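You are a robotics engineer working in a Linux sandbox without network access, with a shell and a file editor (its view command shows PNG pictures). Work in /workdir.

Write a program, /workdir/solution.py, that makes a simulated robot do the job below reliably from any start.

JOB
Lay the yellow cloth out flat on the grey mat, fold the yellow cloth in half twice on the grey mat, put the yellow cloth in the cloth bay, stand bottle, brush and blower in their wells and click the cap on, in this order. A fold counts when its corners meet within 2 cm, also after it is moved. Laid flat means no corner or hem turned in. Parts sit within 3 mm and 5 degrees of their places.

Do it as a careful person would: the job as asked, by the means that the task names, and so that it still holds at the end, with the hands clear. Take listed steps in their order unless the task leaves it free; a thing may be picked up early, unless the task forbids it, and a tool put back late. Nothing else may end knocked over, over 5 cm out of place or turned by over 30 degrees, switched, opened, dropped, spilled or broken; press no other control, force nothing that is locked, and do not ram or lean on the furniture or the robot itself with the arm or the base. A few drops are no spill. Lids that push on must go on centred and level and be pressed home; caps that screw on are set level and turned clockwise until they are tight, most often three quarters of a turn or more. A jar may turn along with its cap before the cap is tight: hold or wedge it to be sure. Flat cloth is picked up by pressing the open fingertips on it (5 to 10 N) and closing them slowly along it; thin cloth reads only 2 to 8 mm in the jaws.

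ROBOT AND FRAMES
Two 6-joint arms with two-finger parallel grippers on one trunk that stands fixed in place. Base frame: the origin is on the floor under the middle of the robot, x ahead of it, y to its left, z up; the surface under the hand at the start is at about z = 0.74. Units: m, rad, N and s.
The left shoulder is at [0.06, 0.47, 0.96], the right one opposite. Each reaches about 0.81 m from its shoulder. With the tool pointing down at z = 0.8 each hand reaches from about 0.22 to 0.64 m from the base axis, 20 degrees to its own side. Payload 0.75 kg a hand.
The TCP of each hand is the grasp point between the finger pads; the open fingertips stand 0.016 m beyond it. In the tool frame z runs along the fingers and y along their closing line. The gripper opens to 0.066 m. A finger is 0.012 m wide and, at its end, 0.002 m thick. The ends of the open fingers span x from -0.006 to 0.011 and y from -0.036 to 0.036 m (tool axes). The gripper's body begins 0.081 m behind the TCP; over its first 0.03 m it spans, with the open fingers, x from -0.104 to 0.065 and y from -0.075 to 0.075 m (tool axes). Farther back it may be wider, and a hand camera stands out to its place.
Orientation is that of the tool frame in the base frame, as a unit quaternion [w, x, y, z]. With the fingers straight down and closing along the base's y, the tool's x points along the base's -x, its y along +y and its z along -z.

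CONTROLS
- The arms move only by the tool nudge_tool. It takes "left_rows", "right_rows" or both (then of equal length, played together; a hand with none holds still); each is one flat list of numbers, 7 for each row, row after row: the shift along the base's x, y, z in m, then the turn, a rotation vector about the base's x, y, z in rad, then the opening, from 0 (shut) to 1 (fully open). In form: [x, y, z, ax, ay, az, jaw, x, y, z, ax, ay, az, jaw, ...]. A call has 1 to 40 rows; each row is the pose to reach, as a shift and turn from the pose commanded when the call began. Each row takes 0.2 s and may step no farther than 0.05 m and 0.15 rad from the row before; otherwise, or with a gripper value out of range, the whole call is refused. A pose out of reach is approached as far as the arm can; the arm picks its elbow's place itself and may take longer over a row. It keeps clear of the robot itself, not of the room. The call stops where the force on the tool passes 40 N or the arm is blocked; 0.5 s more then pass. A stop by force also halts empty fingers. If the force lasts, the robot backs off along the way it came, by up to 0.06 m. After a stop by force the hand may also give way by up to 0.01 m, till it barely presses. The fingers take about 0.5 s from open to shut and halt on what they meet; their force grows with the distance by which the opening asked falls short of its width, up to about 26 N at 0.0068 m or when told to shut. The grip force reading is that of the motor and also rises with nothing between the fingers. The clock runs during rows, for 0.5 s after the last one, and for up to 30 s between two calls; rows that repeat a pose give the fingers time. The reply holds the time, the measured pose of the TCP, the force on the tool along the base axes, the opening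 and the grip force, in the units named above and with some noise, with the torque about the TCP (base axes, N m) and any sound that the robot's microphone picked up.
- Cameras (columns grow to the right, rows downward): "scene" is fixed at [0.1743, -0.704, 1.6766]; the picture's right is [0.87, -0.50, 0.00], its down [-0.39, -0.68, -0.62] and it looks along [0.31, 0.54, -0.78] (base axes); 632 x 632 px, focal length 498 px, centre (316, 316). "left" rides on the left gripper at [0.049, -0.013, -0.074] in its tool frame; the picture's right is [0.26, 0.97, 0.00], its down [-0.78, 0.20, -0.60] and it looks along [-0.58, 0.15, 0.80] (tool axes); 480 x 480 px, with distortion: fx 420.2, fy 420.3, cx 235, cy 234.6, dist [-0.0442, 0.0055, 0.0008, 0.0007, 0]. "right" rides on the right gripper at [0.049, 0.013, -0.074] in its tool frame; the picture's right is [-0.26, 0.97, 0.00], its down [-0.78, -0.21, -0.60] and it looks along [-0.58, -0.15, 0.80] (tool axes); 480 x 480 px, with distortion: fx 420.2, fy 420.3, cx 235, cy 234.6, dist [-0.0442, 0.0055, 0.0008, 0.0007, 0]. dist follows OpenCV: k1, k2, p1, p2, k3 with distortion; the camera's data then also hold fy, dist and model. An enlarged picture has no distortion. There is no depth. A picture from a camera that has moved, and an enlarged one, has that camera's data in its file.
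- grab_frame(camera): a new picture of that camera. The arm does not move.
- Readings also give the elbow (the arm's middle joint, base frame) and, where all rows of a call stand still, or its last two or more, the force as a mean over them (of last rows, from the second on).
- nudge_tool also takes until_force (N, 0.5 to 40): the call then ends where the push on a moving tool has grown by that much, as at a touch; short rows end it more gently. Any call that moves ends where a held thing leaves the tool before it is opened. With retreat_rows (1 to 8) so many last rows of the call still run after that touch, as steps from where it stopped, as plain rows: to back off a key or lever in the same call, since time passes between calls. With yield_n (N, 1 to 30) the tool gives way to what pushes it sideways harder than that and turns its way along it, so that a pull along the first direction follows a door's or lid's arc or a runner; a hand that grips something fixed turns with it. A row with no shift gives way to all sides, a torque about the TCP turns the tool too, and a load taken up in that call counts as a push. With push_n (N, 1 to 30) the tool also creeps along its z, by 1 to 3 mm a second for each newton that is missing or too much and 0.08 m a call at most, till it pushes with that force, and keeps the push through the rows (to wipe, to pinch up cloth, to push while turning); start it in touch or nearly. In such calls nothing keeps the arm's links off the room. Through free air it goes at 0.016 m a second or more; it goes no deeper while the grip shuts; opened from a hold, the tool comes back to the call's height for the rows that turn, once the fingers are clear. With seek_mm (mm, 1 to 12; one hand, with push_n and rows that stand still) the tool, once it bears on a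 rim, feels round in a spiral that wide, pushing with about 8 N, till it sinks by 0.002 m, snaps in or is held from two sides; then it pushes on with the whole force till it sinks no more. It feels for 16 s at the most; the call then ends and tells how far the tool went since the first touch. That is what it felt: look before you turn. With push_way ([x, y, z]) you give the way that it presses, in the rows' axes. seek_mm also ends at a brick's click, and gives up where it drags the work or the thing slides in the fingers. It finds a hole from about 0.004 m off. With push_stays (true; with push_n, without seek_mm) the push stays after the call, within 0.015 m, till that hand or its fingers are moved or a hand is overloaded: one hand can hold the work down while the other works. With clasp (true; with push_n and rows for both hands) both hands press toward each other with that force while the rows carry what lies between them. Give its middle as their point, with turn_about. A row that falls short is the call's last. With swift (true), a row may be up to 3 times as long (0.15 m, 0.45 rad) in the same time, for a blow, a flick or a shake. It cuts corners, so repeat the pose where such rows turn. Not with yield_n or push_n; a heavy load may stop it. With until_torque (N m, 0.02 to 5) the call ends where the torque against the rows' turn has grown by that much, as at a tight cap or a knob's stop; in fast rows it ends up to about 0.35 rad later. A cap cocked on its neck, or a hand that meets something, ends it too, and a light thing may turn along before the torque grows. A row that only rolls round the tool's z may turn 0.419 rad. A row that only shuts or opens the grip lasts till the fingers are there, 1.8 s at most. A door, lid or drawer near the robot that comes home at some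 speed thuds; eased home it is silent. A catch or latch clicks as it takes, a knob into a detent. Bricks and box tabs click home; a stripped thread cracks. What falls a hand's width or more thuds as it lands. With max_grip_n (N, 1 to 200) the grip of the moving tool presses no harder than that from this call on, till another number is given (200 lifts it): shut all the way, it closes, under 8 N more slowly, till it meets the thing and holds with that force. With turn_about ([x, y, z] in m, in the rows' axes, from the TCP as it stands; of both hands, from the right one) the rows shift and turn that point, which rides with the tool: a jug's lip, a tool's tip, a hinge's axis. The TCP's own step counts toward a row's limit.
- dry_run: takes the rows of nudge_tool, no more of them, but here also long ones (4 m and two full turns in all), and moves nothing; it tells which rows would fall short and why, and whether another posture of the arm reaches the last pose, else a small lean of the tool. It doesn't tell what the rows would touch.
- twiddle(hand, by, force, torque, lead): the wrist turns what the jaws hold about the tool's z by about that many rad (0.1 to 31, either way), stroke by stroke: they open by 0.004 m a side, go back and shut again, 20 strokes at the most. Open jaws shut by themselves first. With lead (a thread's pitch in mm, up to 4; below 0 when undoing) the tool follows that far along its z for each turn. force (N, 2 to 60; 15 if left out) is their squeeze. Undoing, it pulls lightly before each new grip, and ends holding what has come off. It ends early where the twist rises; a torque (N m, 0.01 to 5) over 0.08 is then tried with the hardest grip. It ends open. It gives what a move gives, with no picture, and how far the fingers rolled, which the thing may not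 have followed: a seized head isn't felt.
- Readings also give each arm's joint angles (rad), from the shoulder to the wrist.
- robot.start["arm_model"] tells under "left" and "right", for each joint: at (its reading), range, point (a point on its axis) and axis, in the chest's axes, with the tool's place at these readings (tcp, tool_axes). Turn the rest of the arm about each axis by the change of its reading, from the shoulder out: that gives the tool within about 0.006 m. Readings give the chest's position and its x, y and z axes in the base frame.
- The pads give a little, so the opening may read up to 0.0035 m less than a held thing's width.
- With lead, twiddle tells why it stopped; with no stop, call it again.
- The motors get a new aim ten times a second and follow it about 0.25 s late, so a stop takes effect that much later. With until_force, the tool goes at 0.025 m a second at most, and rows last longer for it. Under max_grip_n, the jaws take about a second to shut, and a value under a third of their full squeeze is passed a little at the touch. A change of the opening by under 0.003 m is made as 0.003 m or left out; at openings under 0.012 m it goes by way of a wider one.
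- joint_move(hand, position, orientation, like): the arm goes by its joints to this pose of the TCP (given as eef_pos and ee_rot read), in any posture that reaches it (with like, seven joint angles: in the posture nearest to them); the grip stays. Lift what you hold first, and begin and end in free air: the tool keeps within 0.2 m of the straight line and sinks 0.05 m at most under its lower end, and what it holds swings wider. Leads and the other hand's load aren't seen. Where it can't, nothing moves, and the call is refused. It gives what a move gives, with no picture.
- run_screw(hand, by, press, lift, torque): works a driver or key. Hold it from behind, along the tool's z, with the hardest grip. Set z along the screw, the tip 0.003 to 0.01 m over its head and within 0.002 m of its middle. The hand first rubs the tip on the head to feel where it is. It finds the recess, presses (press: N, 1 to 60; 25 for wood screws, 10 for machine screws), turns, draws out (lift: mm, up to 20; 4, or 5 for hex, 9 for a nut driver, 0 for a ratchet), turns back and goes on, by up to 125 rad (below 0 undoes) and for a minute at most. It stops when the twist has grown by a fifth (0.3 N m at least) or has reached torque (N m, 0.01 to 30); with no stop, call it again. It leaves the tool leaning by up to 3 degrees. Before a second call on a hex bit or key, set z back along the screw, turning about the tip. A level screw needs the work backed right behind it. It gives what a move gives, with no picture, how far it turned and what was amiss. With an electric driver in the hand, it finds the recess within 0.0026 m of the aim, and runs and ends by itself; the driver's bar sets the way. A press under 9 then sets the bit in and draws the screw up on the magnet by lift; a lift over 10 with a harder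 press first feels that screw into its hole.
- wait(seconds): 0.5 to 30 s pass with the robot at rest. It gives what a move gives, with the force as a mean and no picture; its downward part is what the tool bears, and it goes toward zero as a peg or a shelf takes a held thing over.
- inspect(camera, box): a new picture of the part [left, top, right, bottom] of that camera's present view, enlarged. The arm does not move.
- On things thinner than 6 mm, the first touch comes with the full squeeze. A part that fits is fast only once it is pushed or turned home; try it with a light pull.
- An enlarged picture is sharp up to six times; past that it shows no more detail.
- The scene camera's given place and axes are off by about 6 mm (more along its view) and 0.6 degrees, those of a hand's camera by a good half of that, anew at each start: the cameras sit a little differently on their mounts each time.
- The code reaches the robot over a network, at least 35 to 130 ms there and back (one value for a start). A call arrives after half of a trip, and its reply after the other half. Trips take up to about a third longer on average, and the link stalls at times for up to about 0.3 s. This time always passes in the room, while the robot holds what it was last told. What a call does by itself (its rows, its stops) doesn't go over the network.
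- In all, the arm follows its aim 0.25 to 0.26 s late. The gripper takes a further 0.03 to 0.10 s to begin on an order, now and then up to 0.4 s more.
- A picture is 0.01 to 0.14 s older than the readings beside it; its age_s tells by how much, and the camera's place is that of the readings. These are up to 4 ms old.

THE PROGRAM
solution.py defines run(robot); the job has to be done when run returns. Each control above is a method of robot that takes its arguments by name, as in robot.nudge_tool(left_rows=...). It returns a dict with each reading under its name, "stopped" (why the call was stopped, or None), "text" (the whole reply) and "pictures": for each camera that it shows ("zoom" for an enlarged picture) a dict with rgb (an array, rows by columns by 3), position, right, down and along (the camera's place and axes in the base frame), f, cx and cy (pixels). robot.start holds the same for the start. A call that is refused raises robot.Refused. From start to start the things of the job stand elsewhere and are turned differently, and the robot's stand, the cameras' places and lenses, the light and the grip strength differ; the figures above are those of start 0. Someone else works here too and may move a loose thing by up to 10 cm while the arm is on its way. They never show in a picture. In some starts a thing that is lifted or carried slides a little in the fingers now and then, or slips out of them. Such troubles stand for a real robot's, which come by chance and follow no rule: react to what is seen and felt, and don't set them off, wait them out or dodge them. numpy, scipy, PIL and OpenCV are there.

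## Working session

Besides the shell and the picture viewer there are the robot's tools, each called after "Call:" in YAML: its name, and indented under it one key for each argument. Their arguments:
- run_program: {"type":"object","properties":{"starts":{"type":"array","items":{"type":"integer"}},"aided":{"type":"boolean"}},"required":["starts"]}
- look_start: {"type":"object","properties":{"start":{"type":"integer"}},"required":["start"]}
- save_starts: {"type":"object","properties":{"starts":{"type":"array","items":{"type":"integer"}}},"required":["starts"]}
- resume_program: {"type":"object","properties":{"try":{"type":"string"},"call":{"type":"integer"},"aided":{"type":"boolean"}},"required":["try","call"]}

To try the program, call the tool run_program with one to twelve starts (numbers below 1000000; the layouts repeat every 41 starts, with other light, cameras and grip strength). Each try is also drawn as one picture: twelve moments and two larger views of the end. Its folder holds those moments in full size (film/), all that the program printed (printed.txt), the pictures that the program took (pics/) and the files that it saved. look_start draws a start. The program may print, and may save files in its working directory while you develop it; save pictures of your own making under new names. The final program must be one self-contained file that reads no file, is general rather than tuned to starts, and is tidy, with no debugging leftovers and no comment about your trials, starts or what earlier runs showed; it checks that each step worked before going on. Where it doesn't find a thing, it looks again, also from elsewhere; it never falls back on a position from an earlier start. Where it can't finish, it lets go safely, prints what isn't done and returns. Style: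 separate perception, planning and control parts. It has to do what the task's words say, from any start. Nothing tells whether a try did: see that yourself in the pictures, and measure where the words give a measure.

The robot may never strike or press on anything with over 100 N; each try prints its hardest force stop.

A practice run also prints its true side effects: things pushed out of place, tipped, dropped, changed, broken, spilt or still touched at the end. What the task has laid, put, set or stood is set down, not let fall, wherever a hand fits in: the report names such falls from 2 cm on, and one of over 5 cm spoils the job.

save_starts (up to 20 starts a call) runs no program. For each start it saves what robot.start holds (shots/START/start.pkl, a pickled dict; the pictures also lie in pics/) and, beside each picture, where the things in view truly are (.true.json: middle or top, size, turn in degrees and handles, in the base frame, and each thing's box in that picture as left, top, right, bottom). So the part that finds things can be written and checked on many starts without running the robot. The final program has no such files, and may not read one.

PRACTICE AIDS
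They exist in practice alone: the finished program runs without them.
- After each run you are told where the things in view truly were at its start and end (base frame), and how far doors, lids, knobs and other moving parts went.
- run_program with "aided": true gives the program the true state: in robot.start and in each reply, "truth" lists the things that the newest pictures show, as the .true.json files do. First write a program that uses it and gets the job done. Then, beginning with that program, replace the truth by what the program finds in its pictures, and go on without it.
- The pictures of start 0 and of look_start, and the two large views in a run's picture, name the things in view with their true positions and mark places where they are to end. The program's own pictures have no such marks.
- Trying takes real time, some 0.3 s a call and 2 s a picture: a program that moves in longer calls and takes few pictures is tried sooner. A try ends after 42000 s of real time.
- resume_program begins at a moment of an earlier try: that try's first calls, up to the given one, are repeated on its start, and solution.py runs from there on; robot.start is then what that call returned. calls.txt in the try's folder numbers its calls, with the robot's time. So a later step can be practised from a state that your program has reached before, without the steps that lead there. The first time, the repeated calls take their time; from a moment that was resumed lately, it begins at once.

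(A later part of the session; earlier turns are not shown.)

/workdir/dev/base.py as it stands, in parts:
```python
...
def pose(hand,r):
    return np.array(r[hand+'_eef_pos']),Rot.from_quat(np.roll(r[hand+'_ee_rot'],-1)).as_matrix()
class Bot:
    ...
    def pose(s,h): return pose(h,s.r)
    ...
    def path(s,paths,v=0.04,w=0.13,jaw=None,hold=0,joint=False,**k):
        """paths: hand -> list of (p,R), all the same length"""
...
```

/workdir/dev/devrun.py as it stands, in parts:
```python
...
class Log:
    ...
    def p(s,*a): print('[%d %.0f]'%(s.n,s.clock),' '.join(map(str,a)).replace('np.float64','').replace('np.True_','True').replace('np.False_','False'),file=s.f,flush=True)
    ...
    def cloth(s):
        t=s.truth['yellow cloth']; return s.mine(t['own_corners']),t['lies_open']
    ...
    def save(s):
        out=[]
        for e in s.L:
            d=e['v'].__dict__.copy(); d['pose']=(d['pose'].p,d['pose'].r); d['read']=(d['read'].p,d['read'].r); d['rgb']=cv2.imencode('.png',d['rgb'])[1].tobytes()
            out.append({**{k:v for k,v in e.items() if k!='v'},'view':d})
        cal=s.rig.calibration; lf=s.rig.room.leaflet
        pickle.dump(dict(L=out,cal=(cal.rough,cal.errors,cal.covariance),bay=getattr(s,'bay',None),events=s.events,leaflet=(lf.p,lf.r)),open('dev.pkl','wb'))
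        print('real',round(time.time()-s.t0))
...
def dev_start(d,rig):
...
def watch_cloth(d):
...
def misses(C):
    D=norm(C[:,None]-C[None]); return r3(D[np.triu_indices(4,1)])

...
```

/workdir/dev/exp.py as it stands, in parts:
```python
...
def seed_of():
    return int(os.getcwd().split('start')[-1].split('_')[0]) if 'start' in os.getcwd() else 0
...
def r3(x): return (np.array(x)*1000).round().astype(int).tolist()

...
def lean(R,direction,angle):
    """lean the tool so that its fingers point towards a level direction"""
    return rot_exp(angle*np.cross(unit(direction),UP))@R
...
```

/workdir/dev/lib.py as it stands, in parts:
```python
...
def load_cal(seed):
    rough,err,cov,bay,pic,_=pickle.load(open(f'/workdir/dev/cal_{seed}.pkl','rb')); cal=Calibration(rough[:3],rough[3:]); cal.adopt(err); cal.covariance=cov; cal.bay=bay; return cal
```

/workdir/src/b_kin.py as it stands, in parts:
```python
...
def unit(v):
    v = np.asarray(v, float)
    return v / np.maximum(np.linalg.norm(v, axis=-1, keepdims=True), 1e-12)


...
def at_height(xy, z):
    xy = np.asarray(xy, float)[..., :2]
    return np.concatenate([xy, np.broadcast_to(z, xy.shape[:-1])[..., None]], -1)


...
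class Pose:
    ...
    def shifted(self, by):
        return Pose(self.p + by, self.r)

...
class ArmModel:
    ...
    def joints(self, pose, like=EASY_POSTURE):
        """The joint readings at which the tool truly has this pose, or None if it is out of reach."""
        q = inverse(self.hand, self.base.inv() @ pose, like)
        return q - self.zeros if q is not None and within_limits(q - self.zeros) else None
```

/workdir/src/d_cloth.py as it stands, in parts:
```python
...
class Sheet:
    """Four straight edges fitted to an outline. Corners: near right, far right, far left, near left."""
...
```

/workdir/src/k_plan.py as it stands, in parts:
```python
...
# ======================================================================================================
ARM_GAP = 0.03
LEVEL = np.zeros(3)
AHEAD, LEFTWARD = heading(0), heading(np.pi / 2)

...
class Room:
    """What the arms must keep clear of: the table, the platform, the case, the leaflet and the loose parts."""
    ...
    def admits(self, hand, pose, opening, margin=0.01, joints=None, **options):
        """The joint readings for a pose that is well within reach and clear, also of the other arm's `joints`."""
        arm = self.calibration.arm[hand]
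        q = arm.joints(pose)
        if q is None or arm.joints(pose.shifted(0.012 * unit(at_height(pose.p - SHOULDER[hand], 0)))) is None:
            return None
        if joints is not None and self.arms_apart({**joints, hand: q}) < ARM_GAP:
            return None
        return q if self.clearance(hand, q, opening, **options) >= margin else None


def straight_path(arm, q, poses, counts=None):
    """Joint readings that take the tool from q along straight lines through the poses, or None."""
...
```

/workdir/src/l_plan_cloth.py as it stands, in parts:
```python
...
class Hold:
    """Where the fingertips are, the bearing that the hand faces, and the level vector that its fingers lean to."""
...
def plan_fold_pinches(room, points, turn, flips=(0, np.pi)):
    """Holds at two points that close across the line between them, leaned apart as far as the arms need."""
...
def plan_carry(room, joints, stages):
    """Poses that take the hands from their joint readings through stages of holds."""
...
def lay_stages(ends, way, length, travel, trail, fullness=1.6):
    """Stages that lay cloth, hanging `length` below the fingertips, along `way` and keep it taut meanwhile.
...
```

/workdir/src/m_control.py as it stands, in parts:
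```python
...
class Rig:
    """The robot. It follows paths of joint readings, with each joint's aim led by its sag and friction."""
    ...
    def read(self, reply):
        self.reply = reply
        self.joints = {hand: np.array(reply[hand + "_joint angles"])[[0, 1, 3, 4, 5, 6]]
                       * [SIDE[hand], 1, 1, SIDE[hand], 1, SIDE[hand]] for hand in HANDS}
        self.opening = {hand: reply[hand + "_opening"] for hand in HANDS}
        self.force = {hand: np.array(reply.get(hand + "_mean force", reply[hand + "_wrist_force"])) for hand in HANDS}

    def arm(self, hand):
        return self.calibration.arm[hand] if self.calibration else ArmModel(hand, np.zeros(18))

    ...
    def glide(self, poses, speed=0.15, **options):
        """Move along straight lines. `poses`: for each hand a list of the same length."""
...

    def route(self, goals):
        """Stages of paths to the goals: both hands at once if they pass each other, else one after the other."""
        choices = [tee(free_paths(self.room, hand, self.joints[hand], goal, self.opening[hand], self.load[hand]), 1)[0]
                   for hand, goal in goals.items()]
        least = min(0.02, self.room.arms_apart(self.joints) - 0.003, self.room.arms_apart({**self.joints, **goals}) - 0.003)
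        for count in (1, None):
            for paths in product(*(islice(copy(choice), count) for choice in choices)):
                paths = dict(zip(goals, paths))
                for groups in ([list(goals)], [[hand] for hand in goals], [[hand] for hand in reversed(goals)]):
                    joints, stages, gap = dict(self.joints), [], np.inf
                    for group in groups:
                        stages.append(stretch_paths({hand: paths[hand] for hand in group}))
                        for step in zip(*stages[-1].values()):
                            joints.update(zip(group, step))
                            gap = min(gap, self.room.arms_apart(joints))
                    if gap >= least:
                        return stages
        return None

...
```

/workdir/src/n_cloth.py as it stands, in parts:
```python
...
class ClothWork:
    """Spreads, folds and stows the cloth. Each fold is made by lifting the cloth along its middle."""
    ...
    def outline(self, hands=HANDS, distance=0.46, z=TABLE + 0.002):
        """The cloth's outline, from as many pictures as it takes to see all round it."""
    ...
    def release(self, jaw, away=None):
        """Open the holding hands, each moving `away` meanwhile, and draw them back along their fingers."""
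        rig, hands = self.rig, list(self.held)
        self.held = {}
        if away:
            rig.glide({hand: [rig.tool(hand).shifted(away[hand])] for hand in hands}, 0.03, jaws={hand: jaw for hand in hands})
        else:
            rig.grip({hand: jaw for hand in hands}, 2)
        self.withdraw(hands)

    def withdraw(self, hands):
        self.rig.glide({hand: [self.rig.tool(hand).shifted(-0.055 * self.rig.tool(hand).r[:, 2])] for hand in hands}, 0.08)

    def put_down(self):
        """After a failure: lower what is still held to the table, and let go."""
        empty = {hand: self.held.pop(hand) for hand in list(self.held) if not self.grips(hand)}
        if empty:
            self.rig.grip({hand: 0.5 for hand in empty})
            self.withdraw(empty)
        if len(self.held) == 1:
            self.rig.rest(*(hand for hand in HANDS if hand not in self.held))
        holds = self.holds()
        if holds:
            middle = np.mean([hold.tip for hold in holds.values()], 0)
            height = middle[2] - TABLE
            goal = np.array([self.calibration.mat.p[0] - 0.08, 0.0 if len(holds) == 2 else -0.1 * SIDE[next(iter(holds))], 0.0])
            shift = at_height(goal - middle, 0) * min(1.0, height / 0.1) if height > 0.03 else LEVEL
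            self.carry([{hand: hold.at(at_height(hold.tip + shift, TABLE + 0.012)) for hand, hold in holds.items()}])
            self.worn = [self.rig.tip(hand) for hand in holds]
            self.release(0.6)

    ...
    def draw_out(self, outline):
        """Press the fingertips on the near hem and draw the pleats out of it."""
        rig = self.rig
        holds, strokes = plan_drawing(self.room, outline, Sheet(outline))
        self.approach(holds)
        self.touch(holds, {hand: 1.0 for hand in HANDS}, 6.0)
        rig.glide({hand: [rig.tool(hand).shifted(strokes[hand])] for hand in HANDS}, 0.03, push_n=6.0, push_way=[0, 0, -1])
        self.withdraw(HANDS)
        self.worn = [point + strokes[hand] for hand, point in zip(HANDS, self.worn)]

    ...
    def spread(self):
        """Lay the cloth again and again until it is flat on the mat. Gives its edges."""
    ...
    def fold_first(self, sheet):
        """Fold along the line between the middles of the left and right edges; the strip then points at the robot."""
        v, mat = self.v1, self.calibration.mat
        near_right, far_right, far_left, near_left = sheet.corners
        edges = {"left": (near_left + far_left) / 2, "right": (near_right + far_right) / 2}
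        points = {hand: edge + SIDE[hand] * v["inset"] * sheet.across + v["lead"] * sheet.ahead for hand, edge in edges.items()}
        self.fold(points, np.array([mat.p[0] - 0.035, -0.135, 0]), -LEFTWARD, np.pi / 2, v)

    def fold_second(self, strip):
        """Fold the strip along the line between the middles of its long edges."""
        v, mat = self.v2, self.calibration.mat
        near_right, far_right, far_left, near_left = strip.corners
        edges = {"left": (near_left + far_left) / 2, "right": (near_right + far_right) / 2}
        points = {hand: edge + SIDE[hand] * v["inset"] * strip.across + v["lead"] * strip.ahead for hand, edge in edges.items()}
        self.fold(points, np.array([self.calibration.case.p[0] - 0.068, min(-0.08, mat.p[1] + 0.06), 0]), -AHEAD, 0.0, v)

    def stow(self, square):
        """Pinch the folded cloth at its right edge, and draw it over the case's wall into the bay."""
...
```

```bash
cd /workdir/dev; cat > /tmp/dbg.py <<'E'
import sys; sys.path.insert(0,'/workdir/dev')
from devrun import *
cal=load_cal(2); room=Room(cal)
print(cal.mat.p,cal.case.p)
pts={'left':np.array([.399,-.009,TABLE]),'right':np.array([.399,-.131,TABLE])}
for flips in [(0,),(np.pi,)]:
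    holds=plan_fold_pinches(room,pts,0.,flips)
    J={h:cal.arm[h].joints(holds[h].pose) for h in HANDS}
    crease=np.array([cal.case.p[0]-.068,-.08,0]); half=LEFTWARD*.061
    ends={h:Hold(at_height(crease-SIDE[h]*half,TABLE+.008),x.facing,x.lean) for h,x in holds.items()}
    st=lay_stages(ends,-AHEAD,.14,.175,.45,1.8)
    P=plan_carry(room,J,st)
    for k in range(len(P['left'])):
        print(k,*[(r3(Hold.of(h,P[h][k]).tip),Hold.of(h,P[h][k]).lean[:2].round(2),cal.arm[h].joints(P[h][k]).round(2)) for h in HANDS])
E
python /tmp/dbg.py | sed 's/array//g'
```

```text
[ 0.4897 -0.1168  0.    ] [ 0.4782 -0.4671  0.    ]
0 ([426, -10, 765], ([ 0. , -0.5]), ([-0.83,  0.88,  1.21, -0.47,  0.75,  1.12])) ([426, -132, 765], ([0. , 0.6]), ([ 0.53,  0.62,  1.78,  0.97,  0.65, -1.81]))
1 ([452, -12, 791], ([ 0. , -0.5]), ([-0.8 ,  0.91,  1.06, -0.42,  0.87,  1.07])) ([452, -134, 791], ([0. , 0.6]), ([ 0.5 ,  0.62,  1.68,  0.85,  0.74, -1.7 ]))
2 ([479, -13, 816], ([ 0. , -0.5]), ([-0.77,  0.96,  0.87, -0.39,  1.01,  1.03])) ([479, -135, 816], ([0. , 0.6]), ([ 0.47,  0.63,  1.55,  0.77,  0.84, -1.6 ]))
3 ([505, -15, 842], ([ 0.07, -0.46]), ([-0.76,  1.02,  0.66, -0.27,  1.12,  0.95])) ([505, -137, 842], ([0. , 0.6]), ([ 0.44,  0.65,  1.41,  0.7 ,  0.94, -1.52]))
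4 ([532, -16, 867], ([ 0.14, -0.58]), ([-0.72,  0.98,  0.7 , -0.36,  1.01,  1.04])) ([532, -138, 867], ([0. , 0.6]), ([ 0.42,  0.69,  1.24,  0.65,  1.06, -1.45]))
5 ([559, -18, 893], ([ 0.28, -0.66]), ([-0.71,  0.93,  0.77, -0.38,  0.85,  1.1 ])) ([559, -140, 893], ([0. , 0.6]), ([ 0.39,  0.75,  1.04,  0.61,  1.19, -1.38]))
6 ([585, -19, 918], ([ 0.35, -0.7 ]), ([-0.69,  0.97,  0.62, -0.37,  0.87,  1.09])) ([585, -141, 918], ([0. , 0.6]), ([ 0.37,  0.86,  0.75,  0.58,  1.35, -1.29]))
7 ([575, -19, 888], ([ 0.35, -0.7 ]), ([-0.7 ,  0.94,  0.79, -0.41,  0.74,  1.16])) ([575, -141, 888], ([0. , 0.6]), ([ 0.38,  0.82,  0.92,  0.6 ,  1.23, -1.36]))
8 ([548, -19, 885], ([ 0.22, -0.62]), ([-0.72,  0.96,  0.7 , -0.35,  0.94,  1.05])) ([548, -141, 885], ([0.01, 0.6 ]), ([ 0.4 ,  0.71,  1.14,  0.63,  1.12, -1.41]))
9 ([518, -19, 876], ([ 0.11, -0.54]), ([-0.75,  0.98,  0.65, -0.32,  1.09,  0.98])) ([518, -141, 876], ([0.04, 0.6 ]), ([ 0.43,  0.61,  1.36,  0.66,  0.99, -1.47]))
10 ([489, -19, 862], ([ 0.08, -0.5 ]), ([-0.78,  0.9 ,  0.83, -0.3 ,  1.03,  0.96])) ([489, -141, 862], ([0.08, 0.6 ]), ([ 0.46,  0.52,  1.57,  0.71,  0.83, -1.55]))
11 ([463, -19, 843], ([ 0.14, -0.5 ]), ([-0.83,  0.8 ,  1.09, -0.28,  0.81,  0.96])) ([463, -141, 843], ([0.14, 0.6 ]), ([ 0.51,  0.46,  1.75,  0.8 ,  0.66, -1.66]))
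12 ([441, -19, 821], ([ 0.22, -0.5 ]), ([-0.89,  0.75,  1.28, -0.23,  0.62,  0.92])) ([441, -141, 821], ([0.22, 0.6 ]), ([ 0.55,  0.44,  1.9 ,  0.98,  0.48, -1.85]))
13 ([424, -19, 796], ([ 0.3, -0.5]), ([-0.94,  0.74,  1.41, -0.12,  0.43,  0.82])) ([424, -141, 796], ([0.3, 0.6]), ([ 0.6 ,  0.45,  2.03, -1.76, -0.3 ,  0.89]))
14 ([414, -19, 771], ([ 0.38, -0.5 ]), ([-0.98,  0.76,  1.49,  0.12,  0.27,  0.57])) ([414, -141, 771], ([0.38, 0.6 ]), ([ 0.64,  0.5 ,  2.11, -1.04, -0.25,  0.18]))
15 ([410, -19, 748], ([ 0.45, -0.5 ]), ([-1.01,  0.81,  1.53,  0.65,  0.18,  0.04])) ([410, -141, 748], ([0.45, 0.6 ]), ([ 0.68,  0.57,  2.14, -0.5 , -0.33, -0.35]))
0 ([426, -10, 765], ([-0. , -0.2]), ([-0.9 ,  1.01,  0.89, -0.1 ,  1.11, -2.36])) ([426, -132, 765], ([-0. ,  0.3]), ([0.63, 0.63, 1.65, 0.38, 0.73, 1.92]))
1 ([452, -12, 791], ([ 0.07, -0.16]), ([-0.89,  1.05,  0.71, -0.01,  1.22, -2.4 ])) ([452, -134, 791], ([-0. ,  0.3]), ([0.59, 0.64, 1.53, 0.35, 0.85, 1.94]))
2 ([479, -13, 816], ([ 0.16, -0.2 ]), ([-0.87,  1.02,  0.69,  0.03,  1.18, -2.39])) ([479, -135, 816], ([-0. ,  0.3]), ([0.56, 0.66, 1.4 , 0.32, 0.97, 1.95]))
3 ([505, -15, 842], ([ 0.21, -0.32]), ([-0.83,  0.97,  0.73, -0.03,  1.07, -2.32])) ([505, -137, 842], ([-0. ,  0.3]), ([0.53, 0.69, 1.24, 0.3 , 1.09, 1.97]))
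4 ([532, -16, 867], ([ 0.28, -0.36]), ([-0.8 ,  0.99,  0.63, -0.02,  1.08, -2.31])) ([532, -138, 867], ([-0. ,  0.3]), ([0.5 , 0.75, 1.05, 0.29, 1.23, 1.98]))
5 ([559, -18, 893], ([ 0.42, -0.44]), ([-0.79,  0.93,  0.73,  0.01,  0.89, -2.29])) ([559, -140, 893], ([-0. ,  0.3]), ([0.48, 0.84, 0.78, 0.28, 1.4 , 2.  ]))
6 ([585, -19, 918], ([ 0.55, -0.52]), ([-0.77,  0.89,  0.78,  0.04,  0.72, -2.29])) ([585, -141, 918], ([0.07, 0.34]), ([0.45, 0.89, 0.63, 0.29, 1.44, 2.  ]))
7 ([575, -19, 888], ([ 0.48, -0.48]), ([-0.78,  0.93,  0.77,  0.02,  0.77, -2.29])) ([575, -141, 888], ([0.07, 0.34]), ([0.46, 0.83, 0.84, 0.3 , 1.29, 1.97]))
8 ([548, -19, 885], ([ 0.36, -0.4 ]), ([-0.8 ,  0.97,  0.65,  0.01,  1.  , -2.31])) ([548, -141, 885], ([0.01, 0.3 ]), ([0.49, 0.78, 0.92, 0.28, 1.31, 1.99]))
9 ([518, -19, 876], ([ 0.32, -0.36]), ([-0.83,  0.9 ,  0.78,  0.02,  0.99, -2.35])) ([518, -141, 876], ([0.04, 0.3 ]), ([0.52, 0.66, 1.18, 0.28, 1.15, 1.99]))
10 ([489, -19, 862], ([ 0.22, -0.28]), ([-0.87,  0.93,  0.74,  0.02,  1.12, -2.38])) ([489, -141, 862], ([0.08, 0.3 ]), ([0.56, 0.56, 1.41, 0.27, 0.97, 1.99]))
11 ([463, -19, 843], ([ 0.14, -0.2 ]), ([-0.9 ,  0.98,  0.69,  0.03,  1.24, -2.42])) ([463, -141, 843], ([0.14, 0.3 ]), ([0.6 , 0.49, 1.6 , 0.24, 0.79, 2.02]))
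12 ([441, -19, 821], ([ 0.22, -0.2 ]), ([-0.95,  0.88,  0.97,  0.11,  1.02, -2.5 ])) ([441, -141, 821], ([0.22, 0.3 ]), ([0.65, 0.46, 1.77, 0.2 , 0.59, 2.07]))
13 ([424, -19, 796], ([ 0.3, -0.2]), ([-1.  ,  0.84,  1.14,  0.22,  0.85, -2.62])) ([424, -141, 796], ([0.3, 0.3]), ([0.71, 0.46, 1.9 , 0.1 , 0.39, 2.19]))
14 ([414, -19, 771], ([ 0.38, -0.2 ]), ([-1.04,  0.85,  1.24,  0.38,  0.71, -2.78])) ([414, -141, 771], ([0.38, 0.3 ]), ([ 0.75,  0.49,  1.99, -0.2 ,  0.21,  2.51]))
15 ([410, -19, 748], ([ 0.41, -0.13]), ([-1.07,  0.92,  1.19,  0.47,  0.76, -2.87])) ([410, -141, 748], ([0.45, 0.3 ]), ([ 0.79,  0.54,  2.03,  1.91, -0.09,  0.41]))
```

```bash
cd /workdir; python - <<'E'
import re
p='src/k_plan.py'; s=open(p).read()
s=s.replace('''ARM_GAP = 0.03
''','''ARM_GAP = 0.03
LEAST_WRIST_BEND = 0.3  # nearer to straight, the wrist would have to spin
''')
s=s.replace('''        if q is None or arm.joints(pose.shifted(0.012 * unit(at_height(pose.p - SHOULDER[hand], 0)))) is None:
            return None
''','''        farther = pose.shifted(0.012 * unit(at_height(pose.p - SHOULDER[hand], 0)))
        if q is None or q[4] < LEAST_WRIST_BEND or arm.joints(farther) is None:
            return None
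''')
open(p,'w').write(s)
p='src/m_control.py'; s=open(p).read()
s=s.replace('''    def route(self, goals):''','''    def withdraw(self, hands, by=0.055):
        """Draw the hands back along their fingers, and towards their shoulders if reach demands it."""
        poses = {}
        for hand in hands:
            tool = self.tool(hand)
            inward = unit(at_height(SHOULDER[hand] - tool.p, 0))
            options = [tool.shifted(by * (share * inward - tool.r[:, 2])) for share in (0, 0.2, 0.4, 0.7, 1.0)]
            poses[hand] = [next((pose for pose in options if straight_path(self.arm(hand), self.joints[hand], [pose]) is not None),
                                tool.shifted(by * (inward + 0.5 * UP)))]
        self.glide(poses, 0.08)

    def route(self, goals):''')
open(p,'w').write(s)
p='src/n_cloth.py'; s=open(p).read()
s=s.replace('''        self.withdraw(hands)

    def withdraw(self, hands):
        self.rig.glide({hand: [self.rig.tool(hand).shifted(-0.055 * self.rig.tool(hand).r[:, 2])] for hand in hands}, 0.08)
''','''        rig.withdraw(hands)
''').replace('self.withdraw(empty)','self.rig.withdraw(empty)').replace('self.withdraw(HANDS)','rig.withdraw(HANDS)')
open(p,'w').write(s)
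E
cd dev; (timeout 550 python mock.py 2,3,7,32 /tmp/smoke.py > /tmp/sm1.txt 2>&1 &) ; timeout 550 python mock.py 13,16,37,11 /tmp/smoke.py > /tmp/sm2.txt 2>&1; sleep 30; cat /tmp/sm1.txt /tmp/sm2.txt
```

```text
== start 2
spreading: the corner is no longer there
spread the cloth does not lie flat
    f1 {'l': ((0.12), [0.12, -0.0], (-0.0)), 'r': ((0.86), [0.71, 0.48], (-0.0))}
    f1 {'l': ((0.54), [0.44, -0.31], (0.0)), 'r': ((0.86), [0.14, 0.53], (-0.0))}
    f2 {'l': ((0.78), [0.35, -0.7], (-1.6)), 'r': ((0.6), [-0.0, 0.6], (1.6))}
    f2 {'l': ((0.72), [0.33, -0.41], (-1.6)), 'r': ((0.68), [0.17, 0.56], (1.6))}
    st {'r': ((0.08), [0.07, 0.04], (-0.0))}
    st {'r': ((0.12), [0.0, 0.0], (0.0))}
    st {'r': ((0.33), [-0.08, 0.26], (0.0))}
ok
real 14
sim 236 calls 166
== start 3
spread the cloth does not lie flat
    f1 {'l': ((0.12), [0.12, -0.0], (-0.0)), 'r': ((0.94), [0.78, 0.52], (0.0))}
    f1 {'l': ((0.54), [0.44, -0.31], (-0.0)), 'r': ((0.88), [0.24, 0.45], (0.0))}
    f2 {'l': ((0.68), [0.42, -0.54], (1.6)), 'r': ((0.31), [0.14, 0.28], (-1.6))}
    f2 {'l': ((0.75), [0.41, -0.23], (1.6)), 'r': ((0.43), [0.37, 0.2], (-1.6))}
    st {'r': ((0.4), [-0.07, 0.26], (0.0))}
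ok
real 23
sim 286 calls 196
== start 7
spread the cloth does not lie flat
    f1 {'l': ((0.12), [0.12, -0.0], (-0.0)), 'r': ((0.94), [0.78, 0.52], (0.0))}
    f1 {'l': ((0.54), [0.44, -0.31], (0.0)), 'r': ((0.88), [0.14, 0.53], (0.0))}
    f2 {'l': ((0.68), [0.42, -0.54], (1.6)), 'r': ((0.31), [0.14, 0.28], (-1.6))}
    f2 {'l': ((0.75), [0.41, -0.23], (1.6)), 'r': ((0.43), [0.37, 0.2], (-1.6))}
[('smoke.py', 20), ('n_cloth.py', 321), ('n_cloth.py', 304), ('devrun.py', 34), ('devrun.py', 34), ('devrun.py', 34), ('n_cloth.py', 120), ('m_control.py', 120)] Failed('a pose is out of reach')
sim 219 calls 154
== start 32
spread the cloth does not lie flat
[('smoke.py', 13), ('devrun.py', 34), ('devrun.py', 34), ('devrun.py', 34), ('devrun.py', 34), ('n_cloth.py', 245), ('devrun.py', 34), ('devrun.py', 34), ('devrun.py', 34), ('devrun.py', 34), ('n_cloth.py', 120), ('m_control.py', 120)] Failed('a pose is out of reach')
sim 92 calls 68
== start 13
spread the cloth does not lie flat
    f1 {'l': ((0.08), [0.0, 0.0], (0.0)), 'r': ((0.88), [0.76, 0.44], (0.0))}
    f1 {'l': ((0.43), [-0.0, -0.43], (0.0)), 'r': ((0.88), [0.14, 0.53], (0.0))}
    f2 {'l': ((0.68), [0.42, -0.54], (1.6)), 'r': ((0.31), [0.14, 0.28], (-1.6))}
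    f2 {'l': ((0.62), [0.41, -0.23], (1.6)), 'r': ((0.43), [0.29, 0.2], (-1.6))}
    st {'r': ((0.4), [-0.07, 0.26], (0.0))}
ok
real 13
sim 202 calls 137
== start 16
spreading: a pose is out of reach
spread the cloth does not lie flat
    f1 {'l': ((0.1), [0.0, -0.0], (-0.0)), 'r': ((0.72), [0.62, 0.36], (0.0))}
    f1 {'l': ((0.27), [0.0, -0.27], (0.0)), 'r': ((0.69), [0.0, 0.45], (0.0))}
    f2 {'l': ((0.79), [0.16, -0.78], (-1.6)), 'r': ((0.6), [-0.0, 0.6], (1.6))}
    f2 {'l': ((0.72), [0.41, -0.43], (-1.6)), 'r': ((0.64), [-0.03, 0.6], (1.6))}
    st {'r': ((0.0), [0.0, 0.0], (0.0))}
    st {'r': ((0.01), [0.0, -0.0], (-0.0))}
    st {'r': ((0.33), [-0.08, 0.26], (-0.0))}
ok
real 15
sim 210 calls 145
== start 37
spread the cloth does not lie flat
    f1 {'l': ((0.07), [0.0, -0.0], (-0.0)), 'r': ((0.72), [0.62, 0.36], (0.0))}
    f1 {'l': ((0.35), [0.0, -0.35], (-0.0)), 'r': ((0.69), [0.0, 0.45], (0.0))}
    f2 {'l': ((0.61), [0.42, -0.44], (1.6)), 'r': ((0.3), [-0.0, 0.3], (-1.6))}
    f2 {'l': ((0.58), [0.31, -0.12], (1.6)), 'r': ((0.41), [0.17, 0.14], (-1.6))}
    st {'r': ((0.4), [-0.07, 0.26], (0.0))}
ok
real 17
sim 201 calls 138
== start 11
spread the cloth does not lie flat
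    f1 {'l': ((0.12), [0.12, 0.0], (0.0)), 'r': ((0.86), [0.71, 0.48], (0.0))}
    f1 {'l': ((0.54), [0.44, -0.31], (0.0)), 'r': ((0.84), [0.14, 0.53], (0.0))}
    f2 {'l': ((0.68), [0.42, -0.54], (1.6)), 'r': ((0.25), [0.07, 0.24], (-1.6))}
    f2 {'l': ((0.68), [0.38, -0.26], (1.6)), 'r': ((0.39), [0.29, 0.2], (-1.6))}
    st {'r': ((0.4), [-0.07, 0.26], (-0.0))}
ok
real 21
sim 243 calls 167
```

```bash
cd /workdir; python - <<'E'
p='src/m_control.py'; s=open(p).read()
s=s.replace('''    def withdraw(self, hands, by=0.055):''','''    def first_in_reach(self, hand, poses):
        """The first of the poses that the hand can glide to, or else its present pose."""
        return next((pose for pose in poses if straight_path(self.arm(hand), self.joints[hand], [pose]) is not None), self.tool(hand))

    def withdraw(self, hands, by=0.055):''')
s=s.replace('''            options = [tool.shifted(by * (share * inward - tool.r[:, 2])) for share in (0, 0.2, 0.4, 0.7, 1.0)]
            poses[hand] = [next((pose for pose in options if straight_path(self.arm(hand), self.joints[hand], [pose]) is not None),
                                tool.shifted(by * (inward + 0.5 * UP)))]
''','''            poses[hand] = [self.first_in_reach(hand, (tool.shifted(by * (share * inward - tool.r[:, 2])) for share in np.arange(0, 1.6, 0.2)))]
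''')
open(p,'w').write(s)
p='src/n_cloth.py'; s=open(p).read()
s=s.replace('''            rig.glide({hand: [rig.tool(hand).shifted(away[hand])] for hand in hands}, 0.03, jaws={hand: jaw for hand in hands})''','''            rig.glide({hand: [rig.first_in_reach(hand, [rig.tool(hand).shifted(away[hand])])] for hand in hands}, 0.03,
                      jaws={hand: jaw for hand in hands})''')
open(p,'w').write(s)
p='src/k_plan.py'; s=open(p).read()
s=s.replace("farther = pose.shifted(0.012 *","farther = pose.shifted(0.016 *")
open(p,'w').write(s)
E
grep -n "raised" -B3 /tmp/mock_start16/log.txt | cut -c1-250 | head -12
cat > solution.py <<'E'
import sys; sys.path.insert(0,'/workdir/dev')
from devrun import *
def run(robot):
    d=Log(robot); rig=Rig(robot); seed=seed_of(); rng=np.random.default_rng(seed)
    try:
        dev_start(d,rig); robot.rig=rig; w=d.work=ClothWork(rig); watch_cloth(d)
        w.rounds=8; w.vary=lambda: dict(hem=rng.random()<.5,flip=rng.random()<.6,slack=rng.choice([.003,.02]),trail=rng.choice([0,.5]),speed=rng.choice([.11,.24]),outward=rng.random()<.5)
        k=[2,3,7,10,11,13,16,19,24,32,36,37].index(seed)
        w.v1=dict(flips=(0,np.pi),jaw=.5,push=6,wider=0,keep=0,travel=.175,trail=.45,inset=.011,lead=0)
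        w.v2=dict(flips=[(0,),(np.pi,)][k%2],jaw=.5,push=8,wider=0,keep=1,travel=.175,trail=.45,inset=.013,lead=0); w.v3=dict(jaw=.5,low=[0,.06][k//2%2])
        d.stage='spread'
        try: sheet=w.spread()
        except Failed as e:
            o=w.outline(); d.P('spread failed',d.cloth()[1]); sheet=Sheet(o)
            if o.area<.85*CLOTH_SIDE**2: return
        d.P('flat',d.cloth()[1],'call',d.n)
        d.stage='f1'; w.fold_first(sheet); o=w.outline(distance=.38); d.P('f1',misses(d.cloth()[0]),d.n)
        d.stage='f2'; w.fold_second(Sheet(o)); o=w.outline(distance=.3); d.P('f2',misses(d.cloth()[0]),d.n)
        d.stage='st'; w.stow(Sheet(o)); o=w.outline(['right'],.3,BAY_FLOOR+.004); d.P('st',misses(d.cloth()[0]),r3(rig.calibration.case.inv()(d.cloth()[0]).mean(0)))
    except Exception as e:
        d.P('ERR',[(f.filename.split("/")[-1],f.lineno) for f in traceback.extract_tb(sys.exc_info()[2])[1:] if 'devrun' not in f.filename],repr(e))
    finally: d.save()
E
cd dev; (timeout 550 python mock.py 7,32 /tmp/smoke.py > /tmp/sm1.txt 2>&1 &) ; timeout 550 python mock.py 16,19  > /tmp/sm2.txt 2>&1; sleep 10; cat /tmp/sm1.txt /tmp/sm2.txt; grep -h raised /tmp/mock_start{16,19}/log.txt
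```

```text
14-[45 60] carried {'l': (3, 4, [240, 50, 1072], 0.003), 'r': (2, 10, [241, -214, 1050], 0.003)} ([[316, 218, 747], [340, 170, 741], [235, -206, 1052], [241, 47, 1074]], 0.21)
15-[46 60] hang {'l': (3, 4, [240, 50, 1072], 0.003), 'r': (2, 10, [241, -214, 1050], 0.003)} ([[316, 218, 747], [340, 170, 741], [235, -206, 1052], [241, 47, 1074]], 0.21)
16-[48 64] carried {'l': (3, 5, [554, 41, 736], 0.003), 'r': (2, 9, [556, -209, 747], 0.003)} ([[316, 218, 747], [340, 170, 741], [561, -204, 752], [556, 39, 739]], 0.21)
17:[48 64] release raised Failed('a pose is out of reach')
18:[48 64] spread_once raised Failed('a pose is out of reach')
== start 7
spread the cloth does not lie flat
    f1 {'l': ((0.12), [0.12, -0.0], (0.0)), 'r': ((0.94), [0.78, 0.52], (0.0))}
    f1 {'l': ((0.51), [-0.0, -0.51], (-0.0)), 'r': ((0.88), [0.14, 0.53], (0.0))}
    f2 {'l': ((0.76), [0.48, -0.58], (1.6)), 'r': ((0.31), [0.14, 0.28], (-1.6))}
    f2 {'l': ((0.68), [0.41, -0.23], (1.6)), 'r': ((0.43), [0.37, 0.2], (-1.6))}
    st {'r': ((0.4), [-0.07, 0.26], (0.0))}
ok
real 17
sim 248 calls 171
== start 32
spread the cloth does not lie flat
    f1 {'l': ((0.01), [0.0, -0.0], (-0.0)), 'r': ((0.72), [0.62, 0.36], (-0.0))}
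    f1 {'l': ((0.35), [0.0, -0.35], (0.0)), 'r': ((0.69), [0.0, 0.45], (-0.0))}
    f2 {'l': ((0.6), [0.14, -0.58], (-1.6)), 'r': ((0.6), [0.0, 0.6], (1.6))}
    f2 {'l': ((0.58), [0.37, -0.36], (-1.6)), 'r': ((0.64), [-0.03, 0.6], (1.6))}
    st {'r': ((0.0), [0.0, 0.0], (0.0))}
    st {'r': ((0.01), [0.0, 0.0], (0.0))}
    st {'r': ((0.33), [-0.08, 0.26], (0.0))}
ok
real 13
sim 194 calls 138
== start 16
spreading: no second corner is in reach
[290] spread failed 0.21
real 17
sim 290 calls 196
== start 19
spreading: no second corner is in reach
spreading: no second corner is in reach
[273] spread failed 0.22
real 16
sim 273 calls 188
[147 209] spread_once raised Failed('no second corner is in reach')
[196 290] spread_once raised Failed('no second corner is in reach')
[196 290] spread_once raised Failed('no second corner is in reach')
[114 160] spread_once raised Failed('no second corner is in reach')
[161 230] spread_once raised Failed('no second corner is in reach')
```

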